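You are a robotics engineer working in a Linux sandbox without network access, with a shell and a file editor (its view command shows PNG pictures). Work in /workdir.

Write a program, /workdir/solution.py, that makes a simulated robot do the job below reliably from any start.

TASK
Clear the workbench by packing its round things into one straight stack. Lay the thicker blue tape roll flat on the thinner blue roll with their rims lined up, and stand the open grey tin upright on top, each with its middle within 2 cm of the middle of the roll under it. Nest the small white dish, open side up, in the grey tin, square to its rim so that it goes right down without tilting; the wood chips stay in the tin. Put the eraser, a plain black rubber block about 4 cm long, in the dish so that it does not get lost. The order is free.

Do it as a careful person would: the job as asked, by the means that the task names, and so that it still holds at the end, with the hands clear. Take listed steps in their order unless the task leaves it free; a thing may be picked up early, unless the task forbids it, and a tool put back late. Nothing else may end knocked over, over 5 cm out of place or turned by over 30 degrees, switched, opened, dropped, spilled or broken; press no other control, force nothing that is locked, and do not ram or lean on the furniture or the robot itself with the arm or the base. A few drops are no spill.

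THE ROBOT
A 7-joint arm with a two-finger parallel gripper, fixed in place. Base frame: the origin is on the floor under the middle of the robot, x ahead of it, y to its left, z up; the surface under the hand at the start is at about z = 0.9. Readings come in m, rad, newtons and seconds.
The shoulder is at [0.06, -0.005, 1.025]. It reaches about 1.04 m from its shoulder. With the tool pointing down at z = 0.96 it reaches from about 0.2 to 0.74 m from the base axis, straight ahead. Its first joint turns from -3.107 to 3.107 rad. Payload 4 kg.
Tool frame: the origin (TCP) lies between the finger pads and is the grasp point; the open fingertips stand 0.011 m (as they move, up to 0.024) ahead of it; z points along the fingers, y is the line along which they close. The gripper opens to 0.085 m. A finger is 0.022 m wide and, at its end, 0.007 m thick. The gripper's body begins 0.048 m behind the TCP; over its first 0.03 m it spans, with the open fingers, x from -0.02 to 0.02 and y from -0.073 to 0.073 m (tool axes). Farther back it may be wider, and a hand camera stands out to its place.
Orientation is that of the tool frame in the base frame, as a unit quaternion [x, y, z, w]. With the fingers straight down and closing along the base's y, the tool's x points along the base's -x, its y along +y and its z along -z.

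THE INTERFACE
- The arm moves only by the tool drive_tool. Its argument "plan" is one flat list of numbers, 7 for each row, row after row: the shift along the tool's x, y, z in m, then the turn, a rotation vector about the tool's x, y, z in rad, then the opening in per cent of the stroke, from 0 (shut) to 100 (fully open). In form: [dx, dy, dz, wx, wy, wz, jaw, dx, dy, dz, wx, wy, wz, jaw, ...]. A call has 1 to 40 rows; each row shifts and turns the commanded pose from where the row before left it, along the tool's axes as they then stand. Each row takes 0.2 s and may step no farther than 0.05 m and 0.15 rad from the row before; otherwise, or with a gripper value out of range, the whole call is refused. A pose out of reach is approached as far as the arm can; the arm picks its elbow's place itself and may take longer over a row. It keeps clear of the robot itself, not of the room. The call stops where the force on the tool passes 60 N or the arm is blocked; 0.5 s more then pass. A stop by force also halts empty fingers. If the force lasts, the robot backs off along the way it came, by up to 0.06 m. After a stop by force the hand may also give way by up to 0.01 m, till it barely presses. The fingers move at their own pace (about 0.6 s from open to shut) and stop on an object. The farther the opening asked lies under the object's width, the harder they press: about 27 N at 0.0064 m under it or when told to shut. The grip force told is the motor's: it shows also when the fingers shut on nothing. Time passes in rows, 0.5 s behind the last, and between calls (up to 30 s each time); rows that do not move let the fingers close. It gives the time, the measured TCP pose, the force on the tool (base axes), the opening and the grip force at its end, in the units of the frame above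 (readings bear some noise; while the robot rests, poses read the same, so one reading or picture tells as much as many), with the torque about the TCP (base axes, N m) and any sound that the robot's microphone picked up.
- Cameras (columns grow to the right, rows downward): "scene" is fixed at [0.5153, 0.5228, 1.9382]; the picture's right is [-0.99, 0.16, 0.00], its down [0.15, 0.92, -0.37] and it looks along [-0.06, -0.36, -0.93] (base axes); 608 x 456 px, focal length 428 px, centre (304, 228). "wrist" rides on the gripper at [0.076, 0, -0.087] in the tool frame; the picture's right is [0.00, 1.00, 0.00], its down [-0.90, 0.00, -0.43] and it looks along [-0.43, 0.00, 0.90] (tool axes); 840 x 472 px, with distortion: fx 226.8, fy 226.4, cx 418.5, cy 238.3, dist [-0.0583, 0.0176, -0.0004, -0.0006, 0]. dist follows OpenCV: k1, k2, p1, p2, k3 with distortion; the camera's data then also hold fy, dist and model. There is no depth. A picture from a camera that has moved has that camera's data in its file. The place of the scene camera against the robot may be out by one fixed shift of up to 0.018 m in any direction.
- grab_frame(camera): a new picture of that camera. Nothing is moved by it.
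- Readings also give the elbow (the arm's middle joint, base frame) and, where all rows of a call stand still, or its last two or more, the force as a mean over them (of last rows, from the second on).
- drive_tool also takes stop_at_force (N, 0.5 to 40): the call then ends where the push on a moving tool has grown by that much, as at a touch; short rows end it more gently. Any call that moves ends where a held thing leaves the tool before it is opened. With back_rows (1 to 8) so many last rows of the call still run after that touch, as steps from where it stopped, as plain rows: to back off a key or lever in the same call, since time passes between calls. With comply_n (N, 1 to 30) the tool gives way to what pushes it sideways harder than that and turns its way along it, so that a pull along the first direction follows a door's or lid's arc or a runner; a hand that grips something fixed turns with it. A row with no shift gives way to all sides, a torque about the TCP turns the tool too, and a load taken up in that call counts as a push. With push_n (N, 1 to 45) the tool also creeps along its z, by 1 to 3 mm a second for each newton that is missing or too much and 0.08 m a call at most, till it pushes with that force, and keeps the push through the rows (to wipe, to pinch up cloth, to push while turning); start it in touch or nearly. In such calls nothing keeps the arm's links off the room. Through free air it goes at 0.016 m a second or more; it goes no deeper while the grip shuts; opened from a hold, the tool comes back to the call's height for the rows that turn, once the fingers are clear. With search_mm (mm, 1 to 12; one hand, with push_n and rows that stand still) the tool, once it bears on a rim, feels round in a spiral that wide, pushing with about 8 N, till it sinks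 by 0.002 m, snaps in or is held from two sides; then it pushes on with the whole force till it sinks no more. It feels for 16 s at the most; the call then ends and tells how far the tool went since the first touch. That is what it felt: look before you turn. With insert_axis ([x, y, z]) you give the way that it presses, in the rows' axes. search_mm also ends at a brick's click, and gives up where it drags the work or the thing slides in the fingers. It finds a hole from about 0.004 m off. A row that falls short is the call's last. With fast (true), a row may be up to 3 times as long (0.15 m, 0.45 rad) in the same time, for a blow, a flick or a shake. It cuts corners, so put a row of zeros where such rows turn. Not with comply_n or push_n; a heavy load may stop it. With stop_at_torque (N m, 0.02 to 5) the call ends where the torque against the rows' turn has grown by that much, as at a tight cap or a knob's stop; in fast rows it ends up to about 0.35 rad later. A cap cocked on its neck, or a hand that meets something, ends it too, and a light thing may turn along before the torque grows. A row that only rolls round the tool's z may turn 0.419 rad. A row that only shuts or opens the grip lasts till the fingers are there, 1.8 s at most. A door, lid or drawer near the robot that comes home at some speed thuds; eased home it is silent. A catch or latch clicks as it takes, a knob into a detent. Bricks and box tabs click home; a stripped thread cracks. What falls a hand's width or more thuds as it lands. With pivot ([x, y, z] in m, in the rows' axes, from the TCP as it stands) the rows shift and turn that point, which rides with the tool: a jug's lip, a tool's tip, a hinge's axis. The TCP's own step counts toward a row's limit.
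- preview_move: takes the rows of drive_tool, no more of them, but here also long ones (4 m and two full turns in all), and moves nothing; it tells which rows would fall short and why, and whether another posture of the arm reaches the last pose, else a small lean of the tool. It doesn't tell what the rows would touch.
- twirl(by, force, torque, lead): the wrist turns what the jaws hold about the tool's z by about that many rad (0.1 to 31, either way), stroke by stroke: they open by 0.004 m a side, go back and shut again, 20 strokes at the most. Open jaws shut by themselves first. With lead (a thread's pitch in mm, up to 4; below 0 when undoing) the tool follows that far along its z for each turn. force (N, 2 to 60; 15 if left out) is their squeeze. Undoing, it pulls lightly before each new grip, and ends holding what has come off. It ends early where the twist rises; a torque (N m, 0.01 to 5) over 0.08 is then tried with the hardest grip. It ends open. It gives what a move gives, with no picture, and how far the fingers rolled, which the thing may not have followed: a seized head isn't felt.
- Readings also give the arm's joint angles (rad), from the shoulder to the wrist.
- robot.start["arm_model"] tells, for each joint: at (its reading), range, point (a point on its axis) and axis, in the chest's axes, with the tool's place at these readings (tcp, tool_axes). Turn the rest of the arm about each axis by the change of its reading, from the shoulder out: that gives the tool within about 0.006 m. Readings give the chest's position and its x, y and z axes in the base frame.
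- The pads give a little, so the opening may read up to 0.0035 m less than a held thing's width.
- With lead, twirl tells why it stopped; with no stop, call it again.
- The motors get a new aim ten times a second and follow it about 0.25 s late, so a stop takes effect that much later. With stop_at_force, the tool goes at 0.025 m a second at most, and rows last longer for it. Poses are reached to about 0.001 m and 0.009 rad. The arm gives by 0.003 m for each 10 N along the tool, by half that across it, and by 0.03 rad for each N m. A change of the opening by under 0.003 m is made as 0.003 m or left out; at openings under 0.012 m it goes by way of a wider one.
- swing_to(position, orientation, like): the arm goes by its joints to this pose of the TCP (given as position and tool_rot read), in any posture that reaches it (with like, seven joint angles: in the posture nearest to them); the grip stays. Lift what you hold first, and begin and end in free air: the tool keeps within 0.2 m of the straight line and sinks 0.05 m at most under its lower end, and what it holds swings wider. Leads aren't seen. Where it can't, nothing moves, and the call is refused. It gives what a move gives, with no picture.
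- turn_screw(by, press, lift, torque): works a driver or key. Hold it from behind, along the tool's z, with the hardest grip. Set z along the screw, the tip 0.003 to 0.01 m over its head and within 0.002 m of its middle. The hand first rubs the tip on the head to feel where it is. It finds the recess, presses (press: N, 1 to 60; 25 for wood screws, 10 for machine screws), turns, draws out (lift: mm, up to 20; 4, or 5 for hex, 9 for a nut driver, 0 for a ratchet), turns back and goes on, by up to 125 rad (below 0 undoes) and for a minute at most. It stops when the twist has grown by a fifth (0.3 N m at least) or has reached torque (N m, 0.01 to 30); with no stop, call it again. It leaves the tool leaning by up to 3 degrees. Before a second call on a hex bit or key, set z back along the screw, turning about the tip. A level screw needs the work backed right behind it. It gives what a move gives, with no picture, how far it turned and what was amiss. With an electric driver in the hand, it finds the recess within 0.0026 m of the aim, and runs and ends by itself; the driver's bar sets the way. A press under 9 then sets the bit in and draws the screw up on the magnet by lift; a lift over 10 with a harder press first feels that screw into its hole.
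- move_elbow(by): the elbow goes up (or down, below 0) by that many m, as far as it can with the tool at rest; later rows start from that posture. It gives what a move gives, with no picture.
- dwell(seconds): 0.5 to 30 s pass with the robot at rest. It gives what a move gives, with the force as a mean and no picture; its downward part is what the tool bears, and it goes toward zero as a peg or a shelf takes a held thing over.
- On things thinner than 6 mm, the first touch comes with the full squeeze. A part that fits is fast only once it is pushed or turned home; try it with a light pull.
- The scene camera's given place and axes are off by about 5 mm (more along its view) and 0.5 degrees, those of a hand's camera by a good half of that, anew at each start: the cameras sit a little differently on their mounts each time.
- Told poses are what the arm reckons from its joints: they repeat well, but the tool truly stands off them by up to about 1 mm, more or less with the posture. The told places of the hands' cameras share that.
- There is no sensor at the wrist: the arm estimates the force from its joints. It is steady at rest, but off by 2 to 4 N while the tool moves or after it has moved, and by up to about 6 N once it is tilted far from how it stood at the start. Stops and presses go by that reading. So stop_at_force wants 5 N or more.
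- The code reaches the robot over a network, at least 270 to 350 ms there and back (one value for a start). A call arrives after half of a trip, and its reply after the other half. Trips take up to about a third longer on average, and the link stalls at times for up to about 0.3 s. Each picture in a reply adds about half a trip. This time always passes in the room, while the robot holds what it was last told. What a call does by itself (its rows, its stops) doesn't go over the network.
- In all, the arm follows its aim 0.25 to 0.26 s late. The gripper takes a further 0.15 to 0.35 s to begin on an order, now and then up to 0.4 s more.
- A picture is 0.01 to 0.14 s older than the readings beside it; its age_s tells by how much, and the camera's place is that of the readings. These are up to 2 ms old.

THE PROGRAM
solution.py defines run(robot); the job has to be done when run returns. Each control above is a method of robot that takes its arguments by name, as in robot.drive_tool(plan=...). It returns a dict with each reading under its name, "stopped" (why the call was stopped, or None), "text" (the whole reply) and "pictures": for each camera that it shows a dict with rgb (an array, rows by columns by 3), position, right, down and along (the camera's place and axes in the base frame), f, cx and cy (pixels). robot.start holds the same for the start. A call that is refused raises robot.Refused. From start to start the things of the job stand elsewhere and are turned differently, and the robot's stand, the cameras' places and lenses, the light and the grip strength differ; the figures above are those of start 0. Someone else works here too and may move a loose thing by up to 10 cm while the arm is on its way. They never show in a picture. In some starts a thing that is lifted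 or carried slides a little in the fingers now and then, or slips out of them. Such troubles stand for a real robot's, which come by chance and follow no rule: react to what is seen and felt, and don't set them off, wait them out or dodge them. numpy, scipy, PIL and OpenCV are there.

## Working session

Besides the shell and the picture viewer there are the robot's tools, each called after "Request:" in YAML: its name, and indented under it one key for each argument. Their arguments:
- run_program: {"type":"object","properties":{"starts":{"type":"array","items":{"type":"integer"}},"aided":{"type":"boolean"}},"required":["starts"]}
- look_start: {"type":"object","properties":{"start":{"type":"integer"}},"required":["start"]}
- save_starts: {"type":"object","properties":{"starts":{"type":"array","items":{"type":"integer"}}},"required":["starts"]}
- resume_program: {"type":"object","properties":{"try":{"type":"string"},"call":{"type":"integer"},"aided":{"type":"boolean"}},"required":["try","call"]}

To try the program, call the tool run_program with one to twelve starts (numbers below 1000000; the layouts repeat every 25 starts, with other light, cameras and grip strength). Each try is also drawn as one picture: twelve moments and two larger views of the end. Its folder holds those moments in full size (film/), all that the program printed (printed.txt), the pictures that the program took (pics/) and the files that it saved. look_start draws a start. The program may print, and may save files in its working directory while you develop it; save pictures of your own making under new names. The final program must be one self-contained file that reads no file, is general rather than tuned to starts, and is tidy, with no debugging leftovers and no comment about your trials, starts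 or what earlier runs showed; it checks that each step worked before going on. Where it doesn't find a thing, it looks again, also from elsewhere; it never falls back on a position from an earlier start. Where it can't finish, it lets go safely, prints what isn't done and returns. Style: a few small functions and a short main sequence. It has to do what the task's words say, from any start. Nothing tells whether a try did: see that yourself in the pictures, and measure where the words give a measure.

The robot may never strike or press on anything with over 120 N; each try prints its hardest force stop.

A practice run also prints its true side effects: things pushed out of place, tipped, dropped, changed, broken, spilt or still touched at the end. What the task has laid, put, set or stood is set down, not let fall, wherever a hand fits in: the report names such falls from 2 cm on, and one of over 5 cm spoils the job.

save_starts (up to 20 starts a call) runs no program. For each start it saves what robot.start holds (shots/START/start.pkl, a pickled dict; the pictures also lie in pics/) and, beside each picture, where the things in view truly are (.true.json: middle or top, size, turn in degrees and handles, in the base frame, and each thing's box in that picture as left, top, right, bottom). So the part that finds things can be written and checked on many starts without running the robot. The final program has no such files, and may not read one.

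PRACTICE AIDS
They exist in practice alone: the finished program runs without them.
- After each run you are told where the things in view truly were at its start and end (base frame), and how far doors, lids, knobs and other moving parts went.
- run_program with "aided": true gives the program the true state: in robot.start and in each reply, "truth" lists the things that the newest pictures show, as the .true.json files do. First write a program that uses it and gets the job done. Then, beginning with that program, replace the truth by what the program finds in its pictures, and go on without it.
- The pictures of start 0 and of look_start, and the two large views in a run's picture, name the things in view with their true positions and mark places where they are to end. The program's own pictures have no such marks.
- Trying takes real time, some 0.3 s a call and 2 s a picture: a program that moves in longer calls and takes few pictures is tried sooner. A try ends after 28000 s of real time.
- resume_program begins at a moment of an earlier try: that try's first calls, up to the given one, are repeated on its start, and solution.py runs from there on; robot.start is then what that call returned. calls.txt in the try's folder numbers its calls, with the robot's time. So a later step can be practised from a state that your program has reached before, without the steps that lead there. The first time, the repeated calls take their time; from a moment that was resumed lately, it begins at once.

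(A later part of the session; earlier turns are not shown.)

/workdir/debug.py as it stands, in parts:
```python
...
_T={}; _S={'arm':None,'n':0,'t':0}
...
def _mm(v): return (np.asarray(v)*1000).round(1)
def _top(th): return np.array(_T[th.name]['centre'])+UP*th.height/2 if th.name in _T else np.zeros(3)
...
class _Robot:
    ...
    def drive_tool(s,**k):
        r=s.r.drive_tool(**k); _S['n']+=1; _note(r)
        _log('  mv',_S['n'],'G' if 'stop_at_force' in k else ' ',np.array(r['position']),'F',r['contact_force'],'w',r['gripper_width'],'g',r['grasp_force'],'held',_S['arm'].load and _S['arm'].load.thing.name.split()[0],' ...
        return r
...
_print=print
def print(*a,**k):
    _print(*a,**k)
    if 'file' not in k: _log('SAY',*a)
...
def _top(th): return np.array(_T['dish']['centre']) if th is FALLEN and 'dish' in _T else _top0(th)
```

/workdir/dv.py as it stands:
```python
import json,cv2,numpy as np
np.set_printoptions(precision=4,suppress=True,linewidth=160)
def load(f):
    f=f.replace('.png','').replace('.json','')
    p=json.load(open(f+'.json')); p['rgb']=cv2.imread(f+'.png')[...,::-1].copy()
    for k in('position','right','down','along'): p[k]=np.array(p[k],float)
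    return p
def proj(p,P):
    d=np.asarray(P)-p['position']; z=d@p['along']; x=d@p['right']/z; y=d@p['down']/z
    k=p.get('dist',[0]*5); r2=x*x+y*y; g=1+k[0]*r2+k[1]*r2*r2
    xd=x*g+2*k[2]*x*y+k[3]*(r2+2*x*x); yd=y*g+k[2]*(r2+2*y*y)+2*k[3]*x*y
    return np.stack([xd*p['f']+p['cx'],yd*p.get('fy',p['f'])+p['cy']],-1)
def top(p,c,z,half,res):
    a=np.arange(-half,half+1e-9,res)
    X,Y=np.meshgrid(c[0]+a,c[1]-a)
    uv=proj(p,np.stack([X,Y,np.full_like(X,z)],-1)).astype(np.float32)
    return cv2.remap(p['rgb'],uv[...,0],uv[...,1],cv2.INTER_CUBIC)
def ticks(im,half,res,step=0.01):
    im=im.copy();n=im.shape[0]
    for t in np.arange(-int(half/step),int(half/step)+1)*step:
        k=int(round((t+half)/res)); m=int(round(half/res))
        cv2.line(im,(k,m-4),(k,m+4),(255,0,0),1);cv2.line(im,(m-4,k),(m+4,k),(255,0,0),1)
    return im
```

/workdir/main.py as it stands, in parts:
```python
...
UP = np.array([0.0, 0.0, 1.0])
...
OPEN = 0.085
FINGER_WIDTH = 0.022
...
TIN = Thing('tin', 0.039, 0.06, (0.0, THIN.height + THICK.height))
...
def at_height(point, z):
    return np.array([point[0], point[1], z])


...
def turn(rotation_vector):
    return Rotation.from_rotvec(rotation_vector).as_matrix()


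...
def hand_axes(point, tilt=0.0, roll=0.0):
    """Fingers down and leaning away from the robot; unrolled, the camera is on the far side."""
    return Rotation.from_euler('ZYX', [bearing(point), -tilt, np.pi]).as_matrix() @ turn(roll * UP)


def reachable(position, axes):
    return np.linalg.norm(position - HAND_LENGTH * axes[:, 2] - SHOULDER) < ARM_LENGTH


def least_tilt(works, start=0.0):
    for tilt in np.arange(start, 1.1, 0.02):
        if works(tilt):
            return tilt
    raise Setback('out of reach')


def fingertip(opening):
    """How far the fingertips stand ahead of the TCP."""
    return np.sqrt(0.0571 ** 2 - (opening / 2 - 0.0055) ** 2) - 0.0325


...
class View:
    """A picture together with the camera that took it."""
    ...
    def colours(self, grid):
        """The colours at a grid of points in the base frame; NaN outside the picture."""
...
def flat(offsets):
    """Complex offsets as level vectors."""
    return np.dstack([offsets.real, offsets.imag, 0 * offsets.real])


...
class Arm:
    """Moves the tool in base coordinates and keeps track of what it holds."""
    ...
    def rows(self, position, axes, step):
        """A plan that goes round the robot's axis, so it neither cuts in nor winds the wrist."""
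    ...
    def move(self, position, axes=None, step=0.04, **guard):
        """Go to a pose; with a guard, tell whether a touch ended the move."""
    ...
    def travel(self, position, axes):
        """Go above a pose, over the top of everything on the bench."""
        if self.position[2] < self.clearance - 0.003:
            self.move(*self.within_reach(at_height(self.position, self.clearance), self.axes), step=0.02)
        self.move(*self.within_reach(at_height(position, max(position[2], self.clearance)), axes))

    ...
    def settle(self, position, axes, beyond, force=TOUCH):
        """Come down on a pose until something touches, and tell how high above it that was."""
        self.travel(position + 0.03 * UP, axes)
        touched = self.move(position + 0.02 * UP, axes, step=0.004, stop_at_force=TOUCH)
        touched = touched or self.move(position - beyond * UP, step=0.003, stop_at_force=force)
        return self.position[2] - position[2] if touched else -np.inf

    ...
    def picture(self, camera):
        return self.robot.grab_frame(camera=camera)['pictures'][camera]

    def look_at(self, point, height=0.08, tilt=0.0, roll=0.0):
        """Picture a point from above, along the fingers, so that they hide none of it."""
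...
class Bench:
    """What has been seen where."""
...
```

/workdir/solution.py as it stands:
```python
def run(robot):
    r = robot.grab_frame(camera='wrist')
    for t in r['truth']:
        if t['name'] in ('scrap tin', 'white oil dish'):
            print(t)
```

Request:
resume_program:
  try: "055_start3001"
  call: 86
  aided: true

```text
start 3001: the program ran to its end; ended at 165 s after 1 calls; force stops 0; side effects: none; picture: runs/057_start3001/film.png
truly, at the start (base frame, m): blue masking tape roll middle [0.48, 0.37, 0.971], turned -45.0 degrees; masking tape middle [0.76, 0.092, 0.912], turned 121.0 degrees; scrap tin middle [0.574, -0.048, 0.93], turned 3.0 degrees; white oil dish middle [0.605, 0.205, 0.918], turned 21.0 degrees; black eraser middle [0.303, 0.592, 0.914], turned -39.0 degrees; fret spacing card middle [0.425, 0.211, 0.902], turned -107.0 degrees; wood chip middle [0.573, -0.03, 0.908], turned 11.0 degrees; wood chip middle [0.574, -0.048, 0.908], turned 7.0 degrees; wood chip middle [0.575, -0.066, 0.908], turned 3.0 degrees; mahogany offcut middle [0.228, 0.282, 0.933], turned -90.0 degrees; blue pencil middle [0.381, 0.32, 0.906], turned -117.0 degrees; outer handscrew handle middle [0.553, 0.333, 0.926], turned to -0.0 degrees (shut 0.0, open 360.0); wooden handscrew clamp middle [0.438, 0.387, 0.925], turned -108.0 degrees; inner handscrew handle middle [0.38, 0.39, 0.927], turned to -0.0 degrees (shut 0.0, open 360.0); handscrew jaw middle [0.49, 0.386, 0.925], turned to -0.0 degrees (shut -12.0, open 38.0); blue bar clamp middle [0.46, -0.049, 0.734], turned -45.0 degrees
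truly, at the end (base frame, m): blue masking tape roll middle [0.764, 0.093, 0.949], turned -78.0 degrees; masking tape middle [0.76, 0.092, 0.912], turned 121.0 degrees; scrap tin middle [0.574, -0.048, 0.93], turned 3.0 degrees; white oil dish middle [0.574, -0.05, 0.945], turned -4.0 degrees; black eraser middle [0.572, -0.052, 0.937], turned 175.0 degrees; fret spacing card middle [0.425, 0.211, 0.902], turned -107.0 degrees; blue bar clamp middle [0.46, -0.049, 0.734], turned -45.0 degrees; outer handscrew handle middle [0.553, 0.333, 0.926], turned to -0.0 degrees (shut 0.0, open 360.0); blue pencil middle [0.381, 0.32, 0.906], turned -117.0 degrees; mahogany offcut middle [0.228, 0.282, 0.933], turned -90.0 degrees; wooden handscrew clamp middle [0.438, 0.387, 0.925], turned -108.0 degrees; handscrew jaw middle [0.49, 0.386, 0.925], turned to -0.0 degrees (shut -12.0, open 38.0)
truly, parts that move: outer handscrew handle turns from 0 (shut) to 360 (open) degrees: -0 at the start, -0 to -0 on the way, -0 at the end; inner handscrew handle turns from 0 (shut) to 360 (open) degrees: -0 at the start, -0 to -0 on the way, 0 at the end; handscrew jaw turns from -12 (shut) to 38 (open) degrees: -0 at the start, -0 to -0 on the way, -0 at the end; blue bar clamp pad slides from 0 (shut) to 25 (open) mm: -0 at the start, -0 to -0 on the way, -0 at the end; blue bar clamp jaw slides from 0 (shut) to 420 (open) mm: 0 at the start, 0 to 0 on the way, 0 at the end; blue bar clamp handle turns from 0 (shut) to 360 (open) degrees: -0 at the start, -0 to -0 on the way, -0 at the end; grey bar clamp handle turns from 0 (shut) to 360 (open) degrees: 0 at the start, 0 to 0 on the way, 0 at the end; grey bar clamp jaw slides from 0 (shut) to 420 (open) mm: 0 at the start, 0 to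 0 on the way, 0 at the end
{'name': 'scrap tin', 'centre': [0.574, -0.048, 0.93], 'size': [0.08, 0.078, 0.06], 'yaw': 3.0, 'tilt': 0, 'foot_top_z': [0.9, 0.96]}
{'name': 'white oil dish', 'centre': [0.574, -0.05, 0.945], 'size': [0.074, 0.072, 0.037], 'yaw': -4.0, 'tilt': 6, 'foot_top_z': [0.922, 0.968]}
```

Request:
resume_program:
  try: "055_start3001"
  call: 93
  aided: true

```text
start 3001: the program ran to its end; ended at 179 s after 1 calls; force stops 0; side effects: none; picture: runs/058_start3001/film.png
truly, at the start (base frame, m): blue masking tape roll middle [0.48, 0.37, 0.971], turned -45.0 degrees; masking tape middle [0.76, 0.092, 0.912], turned 121.0 degrees; scrap tin middle [0.574, -0.048, 0.93], turned 3.0 degrees; white oil dish middle [0.605, 0.205, 0.918], turned 21.0 degrees; black eraser middle [0.303, 0.592, 0.914], turned -39.0 degrees; fret spacing card middle [0.425, 0.211, 0.902], turned -107.0 degrees; wood chip middle [0.573, -0.03, 0.908], turned 11.0 degrees; wood chip middle [0.574, -0.048, 0.908], turned 7.0 degrees; wood chip middle [0.575, -0.066, 0.908], turned 3.0 degrees; mahogany offcut middle [0.228, 0.282, 0.933], turned -90.0 degrees; blue pencil middle [0.381, 0.32, 0.906], turned -117.0 degrees; outer handscrew handle middle [0.553, 0.333, 0.926], turned to -0.0 degrees (shut 0.0, open 360.0); wooden handscrew clamp middle [0.438, 0.387, 0.925], turned -108.0 degrees; inner handscrew handle middle [0.38, 0.39, 0.927], turned to -0.0 degrees (shut 0.0, open 360.0); handscrew jaw middle [0.49, 0.386, 0.925], turned to -0.0 degrees (shut -12.0, open 38.0); blue bar clamp middle [0.46, -0.049, 0.734], turned -45.0 degrees
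truly, at the end (base frame, m): blue masking tape roll middle [0.764, 0.093, 0.949], turned -78.0 degrees; masking tape middle [0.76, 0.092, 0.912], turned 121.0 degrees; scrap tin middle [0.58, -0.042, 0.93], turned 2.0 degrees; white oil dish middle [0.581, -0.044, 0.945], turned -3.0 degrees; black eraser middle [0.58, -0.045, 0.936], turned 176.0 degrees; fret spacing card middle [0.425, 0.211, 0.902], turned -107.0 degrees; blue bar clamp middle [0.46, -0.049, 0.734], turned -45.0 degrees; outer handscrew handle middle [0.553, 0.333, 0.926], turned to -0.0 degrees (shut 0.0, open 360.0); blue pencil middle [0.381, 0.32, 0.906], turned -117.0 degrees; mahogany offcut middle [0.228, 0.282, 0.933], turned -90.0 degrees; wooden handscrew clamp middle [0.438, 0.387, 0.925], turned -108.0 degrees; handscrew jaw middle [0.49, 0.386, 0.925], turned to -0.0 degrees (shut -12.0, open 38.0)
truly, parts that move: outer handscrew handle turns from 0 (shut) to 360 (open) degrees: -0 at the start, -0 to -0 on the way, -0 at the end; inner handscrew handle turns from 0 (shut) to 360 (open) degrees: -0 at the start, -0 to -0 on the way, -0 at the end; handscrew jaw turns from -12 (shut) to 38 (open) degrees: -0 at the start, -0 to -0 on the way, -0 at the end
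{'name': 'scrap tin', 'centre': [0.58, -0.042, 0.93], 'size': [0.08, 0.078, 0.06], 'yaw': 2.0, 'tilt': 0, 'foot_top_z': [0.9, 0.96]}
{'name': 'white oil dish', 'centre': [0.581, -0.044, 0.945], 'size': [0.074, 0.072, 0.037], 'yaw': -3.0, 'tilt': 4, 'foot_top_z': [0.923, 0.967]}
```

Request:
resume_program:
  try: "055_start3001"
  call: 100
  aided: true

```text
start 3001: the program ran to its end; ended at 195 s after 1 calls; force stops 0; side effects: none; picture: runs/059_start3001/film.png
truly, at the start (base frame, m): blue masking tape roll middle [0.48, 0.37, 0.971], turned -45.0 degrees; masking tape middle [0.76, 0.092, 0.912], turned 121.0 degrees; scrap tin middle [0.574, -0.048, 0.93], turned 3.0 degrees; white oil dish middle [0.605, 0.205, 0.918], turned 21.0 degrees; black eraser middle [0.303, 0.592, 0.914], turned -39.0 degrees; fret spacing card middle [0.425, 0.211, 0.902], turned -107.0 degrees; wood chip middle [0.573, -0.03, 0.908], turned 11.0 degrees; wood chip middle [0.574, -0.048, 0.908], turned 7.0 degrees; wood chip middle [0.575, -0.066, 0.908], turned 3.0 degrees; mahogany offcut middle [0.228, 0.282, 0.933], turned -90.0 degrees; blue pencil middle [0.381, 0.32, 0.906], turned -117.0 degrees; outer handscrew handle middle [0.553, 0.333, 0.926], turned to -0.0 degrees (shut 0.0, open 360.0); wooden handscrew clamp middle [0.438, 0.387, 0.925], turned -108.0 degrees; inner handscrew handle middle [0.38, 0.39, 0.927], turned to -0.0 degrees (shut 0.0, open 360.0); handscrew jaw middle [0.49, 0.386, 0.925], turned to -0.0 degrees (shut -12.0, open 38.0); blue bar clamp middle [0.46, -0.049, 0.734], turned -45.0 degrees
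truly, at the end (base frame, m): blue masking tape roll middle [0.764, 0.093, 0.949], turned -78.0 degrees; masking tape middle [0.76, 0.092, 0.912], turned 121.0 degrees; scrap tin middle [0.577, -0.039, 0.93], turned 2.0 degrees; white oil dish middle [0.579, -0.042, 0.945], turned -3.0 degrees; black eraser middle [0.578, -0.043, 0.936], turned 177.0 degrees; fret spacing card middle [0.425, 0.211, 0.902], turned -107.0 degrees; blue bar clamp middle [0.46, -0.049, 0.734], turned -45.0 degrees; outer handscrew handle middle [0.553, 0.333, 0.926], turned to -0.0 degrees (shut 0.0, open 360.0); blue pencil middle [0.381, 0.32, 0.906], turned -117.0 degrees; mahogany offcut middle [0.228, 0.282, 0.933], turned -90.0 degrees; wooden handscrew clamp middle [0.438, 0.387, 0.925], turned -108.0 degrees; handscrew jaw middle [0.49, 0.386, 0.925], turned to -0.0 degrees (shut -12.0, open 38.0)
truly, parts that move: outer handscrew handle turns from 0 (shut) to 360 (open) degrees: -0 at the start, -0 to -0 on the way, -0 at the end; inner handscrew handle turns from 0 (shut) to 360 (open) degrees: -0 at the start, -0 to -0 on the way, -0 at the end; handscrew jaw turns from -12 (shut) to 38 (open) degrees: -0 at the start, -0 to -0 on the way, -0 at the end
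{'name': 'scrap tin', 'centre': [0.577, -0.039, 0.93], 'size': [0.08, 0.078, 0.06], 'yaw': 2.0, 'tilt': 0, 'foot_top_z': [0.9, 0.96]}
{'name': 'white oil dish', 'centre': [0.579, -0.042, 0.945], 'size': [0.074, 0.072, 0.037], 'yaw': -3.0, 'tilt': 8, 'foot_top_z': [0.919, 0.97]}
```

```bash
cd /workdir && cp main.py solution.py; for f in press.py exp.py exp5.py exp6.py; do echo "=== $f"; head -c 3500 $f; done; grep -ho '"name": "wood chip"[^}]*' shots/*/pics/*.true.json 2>/dev/null | head -3; ls shots/0 shots/0/pics
```

```text
=== press.py
import glob,re,sys,numpy as np
rows=[]
for d in sys.argv[1:]:
    L=open(d+'/log.txt').read().split('\n')
    for i,l in enumerate(L):
        if 'PRESS' in l:
            k=i-1
            while ' mv ' not in L[k]: k-=1
            w=float(re.search(r' w ([\d.]+)',L[k]).group(1))
            t=int(re.search(r'\] t(\d+)',l).group(1))
            j=i-1
            while not ('PRESS' in L[j] or 'LOOSE dish' in L[j]): j-=1
            rows.append((round(w*1000),int(re.search(r'\] t(\d+)',L[j]).group(1)),t))
print(' '.join('%d:%d>%d'%r for r in rows))
=== exp.py

def _run(robot):
    arm = Arm(robot); bench=Bench(arm)
    arm.picture('scene'); arm.picture()
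    _print(_state('dish','tin'))
    for veer in (-0.75,0.75,-0.75,0.75):
        arm.rise(); arm.picture()
        press_rim(arm,_top(TIN)+[0.001,-0.001,0],veer)
        _print(veer,'tilt %.2f'%np.arccos(-arm.axes[2,2]),_state('dish','tin'))
    arm.rise()
=== exp5.py

OVER=[0]
def _run(robot):
    arm = Arm(robot); bench=Bench(arm)
    arm.picture('scene'); arm.picture('wrist')
    for o in (0.001,0.0,-0.001,-0.002):
        OVER[0]=o
        top=_top(TIN)+[0.0005,-0.001,0]
        _log('EASE at',o)
        if ease_round(arm,top):
            for veer in (-0.75,0.75):
                press_rim(arm,_top(TIN)+[0.0005,-0.001,0],veer); arm.look_at(top)
            _log('EASE pressed',_rel())
    arm.withdraw()
=== exp6.py

def inner_turn(arm, top):
    twist = turn(0.22 * UP)
    arm.opening = 0.03
    position, axes = rim_pose(top - 0.009 * UP, 0.047, 0.0)
    position = position - axes[:,0] * FINGER_WIDTH / 2
    arm.settle(position, axes, 0.0)
    arm.set_fingers(0.056); w=arm.width
    arm.move(position + 0.012 * UP, step=0.004)
    arm.picture('wrist'); _log('EASE lifted',w,arm.width,_rel(),_state('tin'))
    arm.move(top + twist @ (arm.position - top), twist @ axes)
    arm.set_fingers(0.03)
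    arm.move(arm.position + 0.03 * UP)
    arm.opening = OPEN
def _run(robot):
    arm = Arm(robot); bench=Bench(arm)
    arm.picture('scene'); arm.picture('wrist')
    for k in range(4):
        top=_top(TIN)+[0.0005,-0.001,0]
        _log('EASE before',_rel(),_state('tin'))
        try: inner_turn(arm,top)
        except Setback as e: _log('SAY',e); arm.set_fingers(0.03)
        arm.look_at(top); _log('EASE dropped',_rel())
        for veer in (-0.75,0.75):
            press_rim(arm,_top(TIN)+[0.0005,-0.001,0],veer); arm.look_at(top)
        _log('EASE pressed',_rel())
    arm.withdraw()
"name": "wood chip", "centre": [0.648, -0.092, 0.908], "size": [0.034, 0.014, 0.009], "yaw": -63.0, "tilt": 0, "foot_top_z": [0.904, 0.913], "box": [215, 161, 224, 171]
"name": "wood chip", "centre": [0.664, -0.084, 0.908], "size": [0.03, 0.014, 0.009], "yaw": -59.0, "tilt": 0, "foot_top_z": [0.904, 0.913], "box": [210, 165, 219, 173]
"name": "wood chip", "centre": [0.648, -0.092, 0.908], "size": [0.034, 0.014, 0.009], "yaw": -63.0, "tilt": 0, "foot_top_z": [0.904, 0.913]
shots/0:
pics
start.pkl

shots/0/pics:
000_scene.json
000_scene.png
000_scene.true.json
000_wrist.json
000_wrist.png
000_wrist.true.json
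```

```bash
cd /workdir && sed -n 76,104p runs/054_start2054/calls.txt | tr '\n' '|'; cat > exp9.py <<'E'

def _rel():
    d,t=_T['dish'],_T['tin']
    return 'rel %s tilt %s yaw %.1f foot/top %s tin %s'%(_mm(np.subtract(d['centre'],t['centre'])),d['tilt'],(d['yaw']-t['yaw']+180/14)%(360/14)-180/14,d['foot_top_z'],t['centre'])
def _run(robot):
    arm = Arm(robot); bench=Bench(arm)
    arm.picture('wrist'); _print('start',_rel())
    for force in (8,15,25,35):
        top=_top(TIN); arm.opening=0.0
        e=np.array(_T['eraser']['centre'])
        tilt=least_tilt(lambda t: reachable(top+0.03*UP,hand_axes(top,t)))
        axes=hand_axes(top,tilt)
        pos=at_height(top,e[2]+0.006)-axes[:,2]*fingertip(0)
        h=arm.settle(pos,axes,0.02,force)
        arm.move(arm.position+0.04*UP); arm.opening=OPEN; arm.look_at(top)
        _print(force,'%.1f'%(h*1000),_rel())
E
cat main.py debug.py exp9.py > solution.py
```

```text
76 144.4 s drive_tool|77 145.8 s drive_tool|78 147.2 s drive_tool|79 148.8 s drive_tool|80 151.3 s drive_tool|81 151.6 s grab_frame|82 153.2 s drive_tool|83 156.4 s drive_tool|84 159.2 s drive_tool|85 161.3 s drive_tool|86 162.9 s drive_tool|87 164.1 s drive_tool|88 165.4 s drive_tool|89 165.7 s grab_frame|90 167.9 s drive_tool|91 170.9 s drive_tool|92 174.5 s drive_tool|93 176.3 s drive_tool|94 177.7 s drive_tool|95 179.7 s drive_tool|96 180.0 s grab_frame|97 182.4 s drive_tool|98 185.4 s drive_tool|99 188.6 s drive_tool|100 190.9 s drive_tool|101 192.3 s drive_tool|102 194.3 s drive_tool|103 194.6 s grab_frame|104 195.8 s drive_tool|
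```

Request:
resume_program:
  try: "054_start2054"
  call: 103
  aided: true

```text
start 2054: the program ran to its end; ended at 251 s after 32 calls; force stops 0; side effects: none; picture: runs/060_start2054/film.png
truly, at the start (base frame, m): blue masking tape roll middle [0.445, 0.405, 0.971], turned -45.0 degrees; masking tape middle [0.601, 0.194, 0.912], turned -148.0 degrees; scrap tin middle [0.696, -0.1, 0.93], turned -147.0 degrees; white oil dish middle [0.52, 0.06, 0.918], turned 101.0 degrees; black eraser middle [0.268, 0.627, 0.914], turned -39.0 degrees; fret spacing card middle [0.389, 0.246, 0.902], turned -107.0 degrees; blue pencil middle [0.346, 0.356, 0.906], turned -117.0 degrees; outer handscrew handle middle [0.518, 0.369, 0.926], turned to -0.0 degrees (shut 0.0, open 360.0); wooden handscrew clamp middle [0.402, 0.422, 0.925], turned -108.0 degrees; inner handscrew handle middle [0.345, 0.425, 0.927], turned to -0.0 degrees (shut 0.0, open 360.0); handscrew jaw middle [0.455, 0.421, 0.925], turned to -0.0 degrees (shut -12.0, open 38.0); mahogany offcut middle [0.193, 0.317, 0.933], turned -90.0 degrees; spiral notepad middle [0.301, 0.464, 0.905], turned -111.0 degrees; loose ebony fretboard middle [0.233, 0.518, 0.912], turned -132.0 degrees; green bench mat middle [0.212, 0.519, 0.901], turned -45.0 degrees
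truly, at the end (base frame, m): blue masking tape roll middle [0.599, 0.194, 0.949], turned -66.0 degrees; masking tape middle [0.601, 0.194, 0.912], turned -148.0 degrees; scrap tin middle [0.696, -0.101, 0.93], turned -147.0 degrees; white oil dish middle [0.697, -0.1, 0.939], turned 85.0 degrees; black eraser middle [0.696, -0.099, 0.93], turned 172.0 degrees; fret spacing card middle [0.389, 0.246, 0.902], turned -107.0 degrees
truly, parts that move: outer handscrew handle turns from 0 (shut) to 360 (open) degrees: -0 at the start, -0 to -0 on the way, -0 at the end; inner handscrew handle turns from 0 (shut) to 360 (open) degrees: -0 at the start, -0 to -0 on the way, -0 at the end; handscrew jaw turns from -12 (shut) to 38 (open) degrees: -0 at the start, -0 to -0 on the way, -0 at the end
start rel [-1.  1. 10.] tilt 4 yaw 0.6 foot/top [0.919, 0.962] tin [0.697, -0.101, 0.93]
8 -0.5 rel [-1.  1. 10.] tilt 4 yaw 0.6 foot/top [0.919, 0.962] tin [0.697, -0.101, 0.93]
15 -0.6 rel [-1.  1. 10.] tilt 3 yaw 0.6 foot/top [0.919, 0.961] tin [0.697, -0.101, 0.93]
25 -2.9 rel [0. 1. 9.] tilt 2 yaw 0.6 foot/top [0.919, 0.959] tin [0.696, -0.101, 0.93]
35 -2.0 rel [1. 1. 9.] tilt 2 yaw 0.6 foot/top [0.919, 0.959] tin [0.696, -0.101, 0.93]
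```

```bash
cd /workdir && cat > relf.py <<'E'

def _rel():
    d,t=_T['dish'],_T['tin']
    return 'rel %s tilt %s yaw %.1f foot/top %s tin %s'%(_mm(np.subtract(d['centre'],t['centre'])),d['tilt'],(d['yaw']-t['yaw']+180/14)%(360/14)-180/14,d['foot_top_z'],t['centre'])
E
cat > exp9.py <<'E'
def _run(robot):
    arm = Arm(robot); bench=Bench(arm)
    arm.picture('wrist'); _print('start',_rel())
    for veer in (-0.75,0.75):
        top=_top(TIN)+[0.001,0.0,0]
        def pose(tilt):
            axes = turn(veer * UP) @ hand_axes(top, tilt)
            return top + axes @ [FINGER_WIDTH / 2, 0.0, -fingertip(arm.opening)], axes
        arm.opening = 0.067
        tilt = least_tilt(lambda t: reachable(pose(t)[0] + 0.03 * UP, pose(t)[1]), 0.1)
        p,ax=pose(tilt); _print('tilt',tilt,'y axis',ax[:,1])
        arm.travel(p+0.03*UP,ax); arm.move(p+0.011*UP,step=0.004)
        for h in (9,7,5,3,1,-1,-3):
            plan=arm.rows(p+h*0.001*UP,ax,0.003)
            r=robot.drive_tool(plan=plan); arm.position=p+h*0.001*UP
            arm.picture('wrist')
            _print(h,'off',_mm(np.array(r['position'])-p),'F',r['contact_force'],'w',r['gripper_width'],_rel())
            if r['contact_force'][2]>15: break
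        arm.opening=r['gripper_width']; arm.move(arm.position+0.02*UP,step=0.005); arm.opening=OPEN; arm.look_at(top)
        _print('after',_rel())
E
cat main.py debug.py relf.py exp9.py > solution.py
```

```text
(no output)
```

Request:
resume_program:
  try: "055_start3001"
  call: 86
  aided: true

```text
start 3001: the program ran to its end; ended at 213 s after 42 calls; force stops 0; side effects: none; picture: runs/061_start3001/film.png
truly, at the start (base frame, m): blue masking tape roll middle [0.48, 0.37, 0.971], turned -45.0 degrees; masking tape middle [0.76, 0.092, 0.912], turned 121.0 degrees; scrap tin middle [0.574, -0.048, 0.93], turned 3.0 degrees; white oil dish middle [0.605, 0.205, 0.918], turned 21.0 degrees; black eraser middle [0.303, 0.592, 0.914], turned -39.0 degrees; fret spacing card middle [0.425, 0.211, 0.902], turned -107.0 degrees; wood chip middle [0.573, -0.03, 0.908], turned 11.0 degrees; wood chip middle [0.574, -0.048, 0.908], turned 7.0 degrees; wood chip middle [0.575, -0.066, 0.908], turned 3.0 degrees; mahogany offcut middle [0.228, 0.282, 0.933], turned -90.0 degrees; blue pencil middle [0.381, 0.32, 0.906], turned -117.0 degrees; outer handscrew handle middle [0.553, 0.333, 0.926], turned to -0.0 degrees (shut 0.0, open 360.0); wooden handscrew clamp middle [0.438, 0.387, 0.925], turned -108.0 degrees; inner handscrew handle middle [0.38, 0.39, 0.927], turned to -0.0 degrees (shut 0.0, open 360.0); handscrew jaw middle [0.49, 0.386, 0.925], turned to -0.0 degrees (shut -12.0, open 38.0); blue bar clamp middle [0.46, -0.049, 0.734], turned -45.0 degrees
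truly, at the end (base frame, m): blue masking tape roll middle [0.764, 0.093, 0.949], turned -78.0 degrees; masking tape middle [0.76, 0.092, 0.912], turned 121.0 degrees; scrap tin middle [0.574, -0.048, 0.93], turned 2.0 degrees; white oil dish middle [0.575, -0.047, 0.944], turned -2.0 degrees; black eraser middle [0.573, -0.047, 0.936], turned 177.0 degrees; fret spacing card middle [0.425, 0.211, 0.902], turned -107.0 degrees; blue bar clamp middle [0.46, -0.049, 0.734], turned -45.0 degrees; outer handscrew handle middle [0.553, 0.333, 0.926], turned to -0.0 degrees (shut 0.0, open 360.0); blue pencil middle [0.381, 0.32, 0.906], turned -117.0 degrees; mahogany offcut middle [0.228, 0.282, 0.933], turned -90.0 degrees; wooden handscrew clamp middle [0.438, 0.387, 0.925], turned -108.0 degrees; handscrew jaw middle [0.49, 0.386, 0.925], turned to -0.0 degrees (shut -12.0, open 38.0)
truly, parts that move: outer handscrew handle turns from 0 (shut) to 360 (open) degrees: -0 at the start, -0 to -0 on the way, -0 at the end; inner handscrew handle turns from 0 (shut) to 360 (open) degrees: -0 at the start, -0 to -0 on the way, -0 at the end; handscrew jaw turns from -12 (shut) to 38 (open) degrees: -0 at the start, -0 to -0 on the way, -0 at the end
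start rel [ 0. -2. 15.] tilt 6 yaw -7.0 foot/top [0.922, 0.968] tin [0.574, -0.048, 0.93]
tilt 0.1 y axis [-0.7402 -0.6724  0.    ]
9 off [-0.2  0.8  8.8] F [1.2, 0.0, 1.3] w 0.0672 rel [ 0. -2. 15.] tilt 6 yaw -7.0 foot/top [0.922, 0.968] tin [0.574, -0.048, 0.93]
7 off [-0.2  0.6  6.9] F [1.3, 0.5, 1.0] w 0.0672 rel [ 0. -2. 15.] tilt 6 yaw -7.0 foot/top [0.922, 0.968] tin [0.574, -0.048, 0.93]
5 off [0.1 0.7 5.3] F [1.6, 1.0, 1.2] w 0.0672 rel [ 0. -2. 15.] tilt 6 yaw -7.0 foot/top [0.922, 0.968] tin [0.574, -0.048, 0.93]
3 off [0.2 0.5 4.4] F [1.7, 1.0, 3.6] w 0.0675 rel [ 0. -2. 15.] tilt 6 yaw -7.0 foot/top [0.922, 0.968] tin [0.574, -0.048, 0.93]
1 off [0.2 0.3 3.9] F [0.8, 1.1, 6.3] w 0.068 rel [ 0. -2. 15.] tilt 6 yaw -7.0 foot/top [0.922, 0.968] tin [0.574, -0.048, 0.93]
-1 off [0.2 0.2 2.2] F [0.3, 1.1, 7.2] w 0.068 rel [ 1. -1. 15.] tilt 4 yaw -6.0 foot/top [0.922, 0.967] tin [0.574, -0.048, 0.93]
-3 off [1.  0.9 1. ] F [1.7, 0.3, 8.6] w 0.0697 rel [ 2. -1. 15.] tilt 5 yaw -6.0 foot/top [0.922, 0.967] tin [0.574, -0.048, 0.93]
after rel [ 2. -1. 15.] tilt 5 yaw -5.0 foot/top [0.922, 0.967] tin [0.574, -0.048, 0.93]
tilt 0.1 y axis [ 0.6184 -0.7859  0.    ]
9 off [-0.  -0.1  9.1] F [-0.7, -0.5, 2.1] w 0.0669 rel [ 2. -1. 15.] tilt 5 yaw -5.0 foot/top [0.922, 0.967] tin [0.574, -0.048, 0.93]
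7 off [0.3 0.2 7.2] F [0.0, -0.2, 1.7] w 0.0669 rel [ 2. -1. 15.] tilt 5 yaw -5.0 foot/top [0.922, 0.967] tin [0.574, -0.048, 0.93]
5 off [-0.  -0.   4.8] F [0.1, -0.7, 1.6] w 0.0669 rel [ 2. -1. 15.] tilt 5 yaw -5.0 foot/top [0.922, 0.967] tin [0.574, -0.048, 0.93]
3 off [ 0.2 -0.   4.2] F [0.1, -0.4, 3.5] w 0.0672 rel [ 2. -1. 15.] tilt 4 yaw -5.0 foot/top [0.922, 0.967] tin [0.574, -0.048, 0.93]
1 off [ 0.5 -0.5  3.1] F [0.3, -0.4, 5.8] w 0.0675 rel [ 2. -1. 15.] tilt 4 yaw -5.0 foot/top [0.923, 0.967] tin [0.574, -0.048, 0.93]
-1 off [ 0.8 -0.4  2.2] F [1.1, -0.8, 6.9] w 0.068 rel [ 1. -1. 14.] tilt 3 yaw -4.0 foot/top [0.923, 0.965] tin [0.574, -0.048, 0.93]
-3 off [0.5 0.1 1.1] F [1.0, -0.6, 7.9] w 0.0675 rel [ 1.  0. 14.] tilt 2 yaw -4.0 foot/top [0.924, 0.964] tin [0.574, -0.048, 0.93]
after rel [ 1.  1. 14.] tilt 2 yaw -4.0 foot/top [0.924, 0.964] tin [0.574, -0.048, 0.93]
```

```bash
cd /workdir && ls runs/061_start3001/pics/*wrist.png | tr '\n' ' '; python3 - <<'E'
import glob
from PIL import Image
fs=sorted(glob.glob('/workdir/runs/061_start3001/pics/*wrist.png'))
sel=[fs[i] for i in (-16,-10,-8,-2)]
W=Image.new('RGB',(1400,800))
for k,f in enumerate(sel):
    im=Image.open(f).crop((245,180,595,380)).resize((700,400),Image.LANCZOS); W.paste(im,((k%2)*700,(k//2)*400))
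W.save('/workdir/v/m.png')
E
```

```text
runs/061_start3001/pics/110_wrist.png runs/061_start3001/pics/112_wrist.png runs/061_start3001/pics/116_wrist.png runs/061_start3001/pics/119_wrist.png runs/061_start3001/pics/121_wrist.png runs/061_start3001/pics/123_wrist.png runs/061_start3001/pics/125_wrist.png runs/061_start3001/pics/127_wrist.png runs/061_start3001/pics/129_wrist.png runs/061_start3001/pics/134_wrist.png runs/061_start3001/pics/139_wrist.png runs/061_start3001/pics/141_wrist.png runs/061_start3001/pics/143_wrist.png runs/061_start3001/pics/145_wrist.png runs/061_start3001/pics/147_wrist.png runs/061_start3001/pics/149_wrist.png runs/061_start3001/pics/152_wrist.png runs/061_start3001/pics/156_wrist.png 
```

View /workdir/v/m.png

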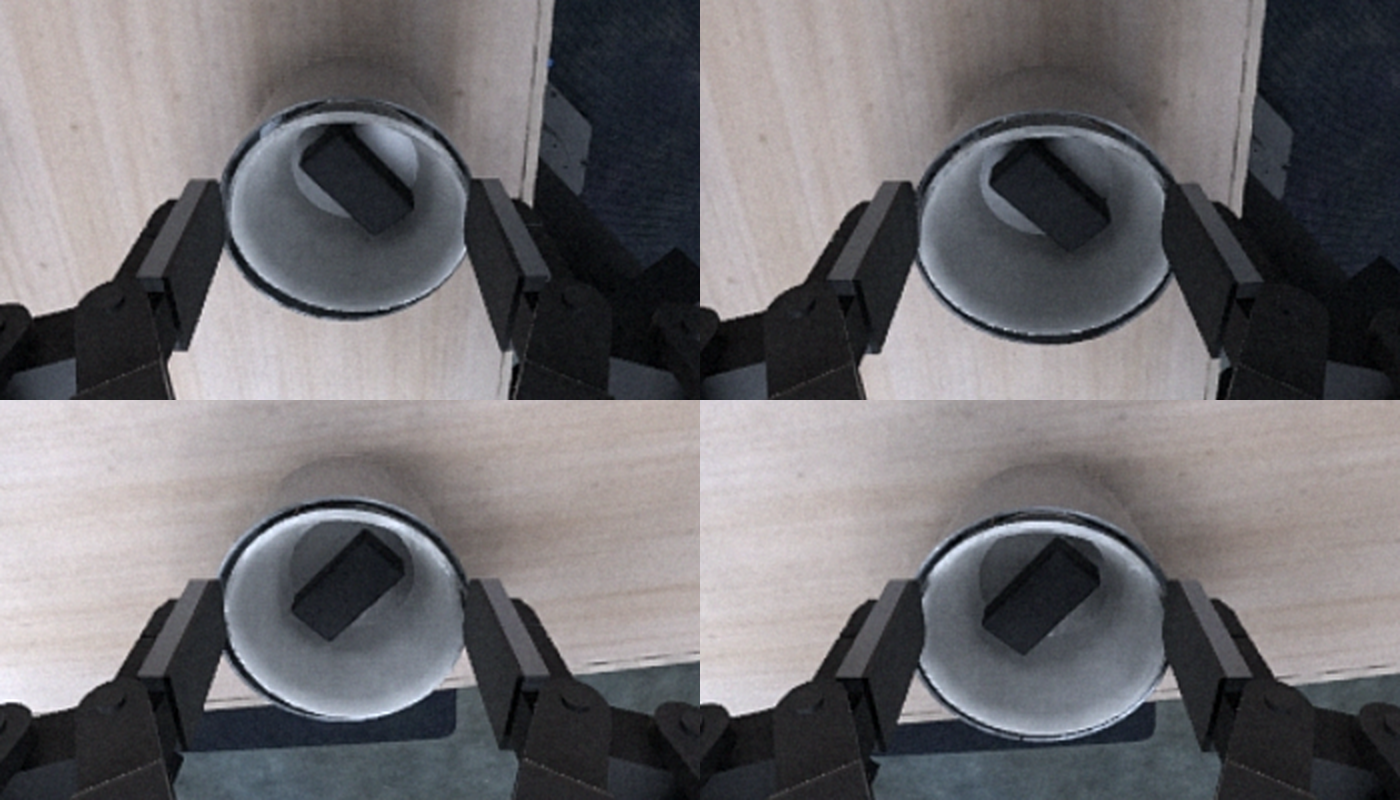

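```bash
cd /workdir && cp main.py solution.py && cat > press2.py <<'E'
import glob,re,sys,numpy as np
num=r'(-?[\d.]+)'
for d in sys.argv[1:]:
    try: L=open(d+'/log.txt').read().split('\n')
    except: continue
    out=[]; prev=None; tin=None
    for i,l in enumerate(L):
        if 'LOOSE dish' in l: prev=int(re.search(r'\] t(\d+)',l).group(1)); out.append('| %d'%prev); tin=None
        if 'PRESS' in l:
            k=i-1
            while ' mv ' not in L[k]: k-=1
            w=float(re.search(r' w ([\d.]+)',L[k]).group(1))
            t=int(re.search(r'\] t(\d+)',l).group(1))
            c=np.array(eval(re.search(r'tin (\[.*?\])',l).group(1)))
            out.append('>%d(w%.0f%s)'%(t,w*1000,'' if tin is None else ' s%.0f'%(1000*np.linalg.norm(c-tin)))); tin=c
        if 'RESULT' in l:
            m=re.search(r'dish (\[.*?\]) t(\d+)',l); out.append('= %s'%m.group(2))
    print(d[5:].replace('_start',':'),' '.join(out))
E
python3 press2.py runs/026* runs/028* runs/030* runs/039* runs/042* runs/048* runs/05[123]* | paste - - | cut -c1-230
```

```text
026:112 | 4 >3(w66) >2(w61 s64) = 2	026:113 | 3 >1(w66) >0(w70 s2) = 0
026:114 | 4 >3(w62) >2(w62 s0) = 2	026:115 | 2 >1(w56) >1(w63 s3) = 1
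026:116 | 1 >1(w66) >1(w66 s0) = 1	026:117 | 3 >3(w62) >2(w61 s3) = 2
026:118 | 2 >1(w58) >1(w66 s3) = 1	026:119 | 2 >2(w61) >1(w62 s0) = 1
026:120 | 0 >1(w56) >1(w74 s7) = 1	026:121 | 5 >4(w61) >1(w61 s2) = 1
026:122 | 5 >1(w66) >1(w56 s2) = 1	026:123 | 3 >2(w62) >1(w62 s0) = 1
028:124 = 0	028:125 | 1 >1(w58) >1(w58 s5) = 1
028:126 | 2 >1(w59) >1(w58 s4) = 1	028:127 | 3 >3(w64) >2(w64 s1) = 2
028:128 | 1 >1(w65) >0(w64 s1) = 0	028:129 | 4 >4(w64) >4(w58 s4) = 4
028:130 | 4 >3(w66) >2(w63 s2) = 2	028:131 | 3 >2(w71) >2(w70 s5) = 2
028:132 | 1 >0(w71) >0(w71 s1) = 0	028:133 | 3 >1(w64) >1(w64 s0) = 1
028:136 | 2 >1(w64) >1(w64 s2) = 1	028:137 | 7 >4(w62) >3(w67 s4) = 1
030:138 = 73	030:139 | 4 >5(w62) >5(w70 s2) = 4
030:140 | 1 >3(w64) >2(w68 s1) = 2	030:141 | 1 >2(w71) >1(w66 s1) = 1
030:142 | 2 >2(w64) >1(w65 s0) = 1	030:143 | 4 >3(w58) >2(w58 s4) = 2
030:145 | 3 >2(w74) = 2	030:161 | 2 >3(w67) >2(w75 s0) = 2
039:0 | 2 >2(w77) >1(w76 s1) = 1	039:13 | 1 >1(w68) >0(w67 s1) = 0
039:14 | 1 >1(w58) >0(w64 s1) = 0	039:2 | 3 >2(w62) >2(w69 s3) = 2
039:4 | 0 >1(w58) >0(w64 s8) = 1	039:7 | 3 >2(w64) >1(w64 s0) = 1
042:512 | 5 >5(w68) >3(w65 s1) = 3	042:590 | 1 >0(w65) >0(w58 s1) = 0
042:642 | 1 >1(w67) >1(w68 s7) = 1	042:694 | 6 >5(w68) >4(w67 s3) = 3
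042:746 | 2 >2(w76) >2(w63 s0) = 2	042:798 | 2 >2(w64) >1(w64 s1) = 2
048:1082 | 2 >6(w68) >3(w64 s1) = 3	048:1163 | 3 >3(w68) >2(w65 s0) = 2
048:1272 | 1 >0(w69) >0(w69 s1) = 0	048:590 | 1 >1(w64) >1(w58 s4) = 1
051:1082 | 0 | 1 >1(w64) >1(w71 s11) = 1	051:1163 | 0 | 2 >2(w68) >2(w68 s0) = 2
051:590 | 0 | 2 >2(w66) >2(w63 s2) = 2	051:824 | 0 | 3 >1(w67) >1(w68 s1) = 1
052:1082 | 9 >11(w64) >13(w64 s1) = 15	052:772 | 1 >1(w67) >1(w67 s1) = 1
053:1163 | 5 >4(w65) >3(w65 s0) >3(w68 s20) >2(w64 s0) >2(w66 s157) >2(w64 s0) = 2	053:226 | 1 >1(w63) >1(w67 s4) >1(w70 s148) >1(w75 s1) = 1
053:252 | 1 >1(w61) >1(w61 s1) >1(w66 s91) >1(w68 s1) = 1	053:278 | 2 >2(w76) >0(w77 s1) >1(w76 s67) >0(w69 s2) = 1
053:304 | 3 >3(w68) >3(w69 s4) >2(w68 s90) >2(w63 s1) = 2	053:330 | 3 >2(w62) >1(w68 s2) >7(w70 s52) >7(w68 s0) = 6
053:590 | 10 >6(w64) >5(w64 s1) >5(w58 s29) >5(w58 s2) = 5	053:824 | 1 >1(w67) >1(w64 s1) = 78
```

```bash
cd /workdir && sed -n 1,40p ds.py; head -c 700 runs/053_start590/pics.jsonl; ls runs/053_start590 runs/053_start590/pics | head -30; cat runs/053_start590/pics/007_wrist.json | head -c 700
```

```text
import json,glob,os,numpy as np
from dv import *
def run_pics(d):
    fs=sorted(f for f in glob.glob(d+'/pics/*.png') if not os.path.basename(f).startswith('000_'))
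    fs.sort(key=lambda f:int(os.path.basename(f).split('_')[0]))
    L=[json.loads(l) for l in open(d+'/pics.jsonl')]
    assert len(fs)==len(L),(d,len(fs),len(L))
    for f,l in zip(fs,L): l['file']=f
    return L
{"n": 1, "cam": "scene", "p": [0.3424, 0.3067, 1.1933], "R": [[-1.0, 0.0, 0.0], [0.0, 0.9999980000019999, 0.001999998000002], [0.0, 0.001999998000002, -0.9999980000019999]], "w": 0.0851, "shift": [0.0, 0.0, 0.0], "want": null, "held": null, "truth": {"thick roll": {"name": "blue masking tape roll", "centre": [0.445, 0.405, 0.971], "size": [0.104, 0.104, 0.048], "yaw": -45.0, "tilt": 0, "foot_top_z": [0.946, 0.995]}, "thin roll": {"name": "masking tape", "centre": [0.682, 0.098, 0.912], "size": [0.112, 0.112, 0.025], "yaw": 50.0, "tilt": 0, "foot_top_z": [0.9, 0.925]}, "tin": {"name": "scrap tin", "centre": [0.517, 0.015, 0.93], "size": [0.08, 0.078, 0.06], "yaw": -174.0, "tilt": 0, "foot_topruns/053_start590:
calls.txt
film
film.png
log.txt
pics
pics.jsonl
printed.txt
solution.py

runs/053_start590/pics:
000_scene.json
000_scene.png
000_wrist.json
000_wrist.png
001_scene.json
001_scene.png
004_scene.json
004_scene.png
007_wrist.json
007_wrist.png
009_wrist.json
009_wrist.png
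012_wrist.json
012_wrist.png
014_wrist.json
014_wrist.png
017_wrist.json
017_wrist.png
019_wrist.json
{"position": [0.6571, 0.1096, 1.1733], "right": [0.1898, -0.9818, -0.0026], "down": [-0.8859, -0.1724, 0.4306], "along": [-0.4232, -0.0794, -0.9026], "f": 226.8, "cx": 418.5, "cy": 238.3, "fy": 226.4, "dist": [-0.0583, 0.0176, -0.0004, -0.0006, 0], "model": "radial", "age_s": 0.041}
```

```bash
cd /workdir && cat dv.py | head -30; nproc; cat > lean_ds.py <<'E'
import json,glob,os,pickle,numpy as np
from PIL import Image
import main as M
def run_pics(d):
    fs=[f for f in glob.glob(d+'/pics/*.png') if not os.path.basename(f).startswith('000_')]
    fs.sort(key=lambda f:int(os.path.basename(f).split('_')[0]))
    L=[json.loads(l) for l in open(d+'/pics.jsonl')]
    if len(fs)!=len(L): return []
    for f,l in zip(fs,L): l['file']=f
    return L
def view(l):
    p=json.load(open(l['file'][:-4]+'.json')); p['rgb']=np.array(Image.open(l['file']).convert('RGB'))
    return M.View(p,np.array(l['shift']))
if __name__=='__main__':
    out=[]
    for d in sorted(glob.glob('runs/0*')):
        if int(d[5:8])<20 or not os.path.exists(d+'/pics.jsonl'): continue
        for l in run_pics(d):
            T=l['truth']
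            if l['cam']!='wrist' or l['held'] or 'dish' not in T or 'tin' not in T or l.get('want')!='tin' or not any(l['shift']): continue
            c,t=np.array(T['dish']['centre']),np.array(T['tin']['centre'])
            if np.linalg.norm(c-t)>0.025 or T['tin']['tilt']>2: continue
            R,p=np.array(l['R']),np.array(l['p']); eye=p+R@M.CAMERA
            ray=t+[0,0,.03]-eye
            if np.degrees(np.arccos(ray@R[:,2]/np.linalg.norm(ray)))>8 or np.linalg.norm(ray)>0.27: continue
            l['obl']=np.degrees(np.arccos(-ray[2]/np.linalg.norm(ray)))
            out.append(l)
    pickle.dump(out,open('lean.pkl','wb'))
    print(len(out),np.bincount([l['truth']['dish']['tilt'] for l in out]),np.histogram([l['obl'] for l in out],range(0,50,5))[0])
E
python3 lean_ds.py
```

```text
import json,cv2,numpy as np
np.set_printoptions(precision=4,suppress=True,linewidth=160)
def load(f):
    f=f.replace('.png','').replace('.json','')
    p=json.load(open(f+'.json')); p['rgb']=cv2.imread(f+'.png')[...,::-1].copy()
    for k in('position','right','down','along'): p[k]=np.array(p[k],float)
    return p
def proj(p,P):
    d=np.asarray(P)-p['position']; z=d@p['along']; x=d@p['right']/z; y=d@p['down']/z
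    k=p.get('dist',[0]*5); r2=x*x+y*y; g=1+k[0]*r2+k[1]*r2*r2
    xd=x*g+2*k[2]*x*y+k[3]*(r2+2*x*x); yd=y*g+k[2]*(r2+2*y*y)+2*k[3]*x*y
    return np.stack([xd*p['f']+p['cx'],yd*p.get('fy',p['f'])+p['cy']],-1)
def top(p,c,z,half,res):
    a=np.arange(-half,half+1e-9,res)
    X,Y=np.meshgrid(c[0]+a,c[1]-a)
    uv=proj(p,np.stack([X,Y,np.full_like(X,z)],-1)).astype(np.float32)
    return cv2.remap(p['rgb'],uv[...,0],uv[...,1],cv2.INTER_CUBIC)
def ticks(im,half,res,step=0.01):
    im=im.copy();n=im.shape[0]
    for t in np.arange(-int(half/step),int(half/step)+1)*step:
        k=int(round((t+half)/res)); m=int(round(half/res))
        cv2.line(im,(k,m-4),(k,m+4),(255,0,0),1);cv2.line(im,(m-4,k),(m+4,k),(255,0,0),1)
    return im
2
514 [ 51 198  94  76  59  16   8   4   0   1   1   2   1   2   0   1] [380  46  11  71   6   0   0   0   0]
```

```bash
cd /workdir && cat > lean_v.py <<'E'
import pickle,numpy as np,cv2,sys
import main as M
from lean_ds import view
D=pickle.load(open('lean.pkl','rb'))
rng=np.random.default_rng(int(sys.argv[1]))
hi=[l for l in D if l['truth']['dish']['tilt']>=5]; ob=[l for l in D if l['obl']>12]
sel=[hi[i] for i in rng.choice(len(hi),6,False)]+[ob[i] for i in rng.choice(len(ob),6,False)]+[D[i] for i in rng.choice(len(D),6,False)]
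ims=[]
for l in sel:
    v=view(l); t=np.array(l['truth']['tin']['centre'])+[0,0,.03]
    a=np.arange(-.046,.046,.0004); g=t+M.flat(a-1j*a[:,None])
    im=np.nan_to_num(v.colours(g)); lo,hi_=np.percentile(im[60:170,60:170],[25,99]); 
    im=np.clip((im-lo*0.7)/(hi_*1.15-lo*0.7)*255,0,255).astype(np.uint8).copy()
    rel=(np.subtract(l['truth']['dish']['centre'],l['truth']['tin']['centre'])*1000).round().astype(int)
    cv2.putText(im,'t%d o%d %s'%(l['truth']['dish']['tilt'],l['obl'],rel),(2,12),0,.42,(255,0,0),1); ims.append(im)
cv2.imwrite('v/m.png',np.vstack([np.hstack(ims[i:i+6]) for i in (0,6,12)])[...,::-1])
E
python3 lean_v.py 0
```

```text
(no output)
```

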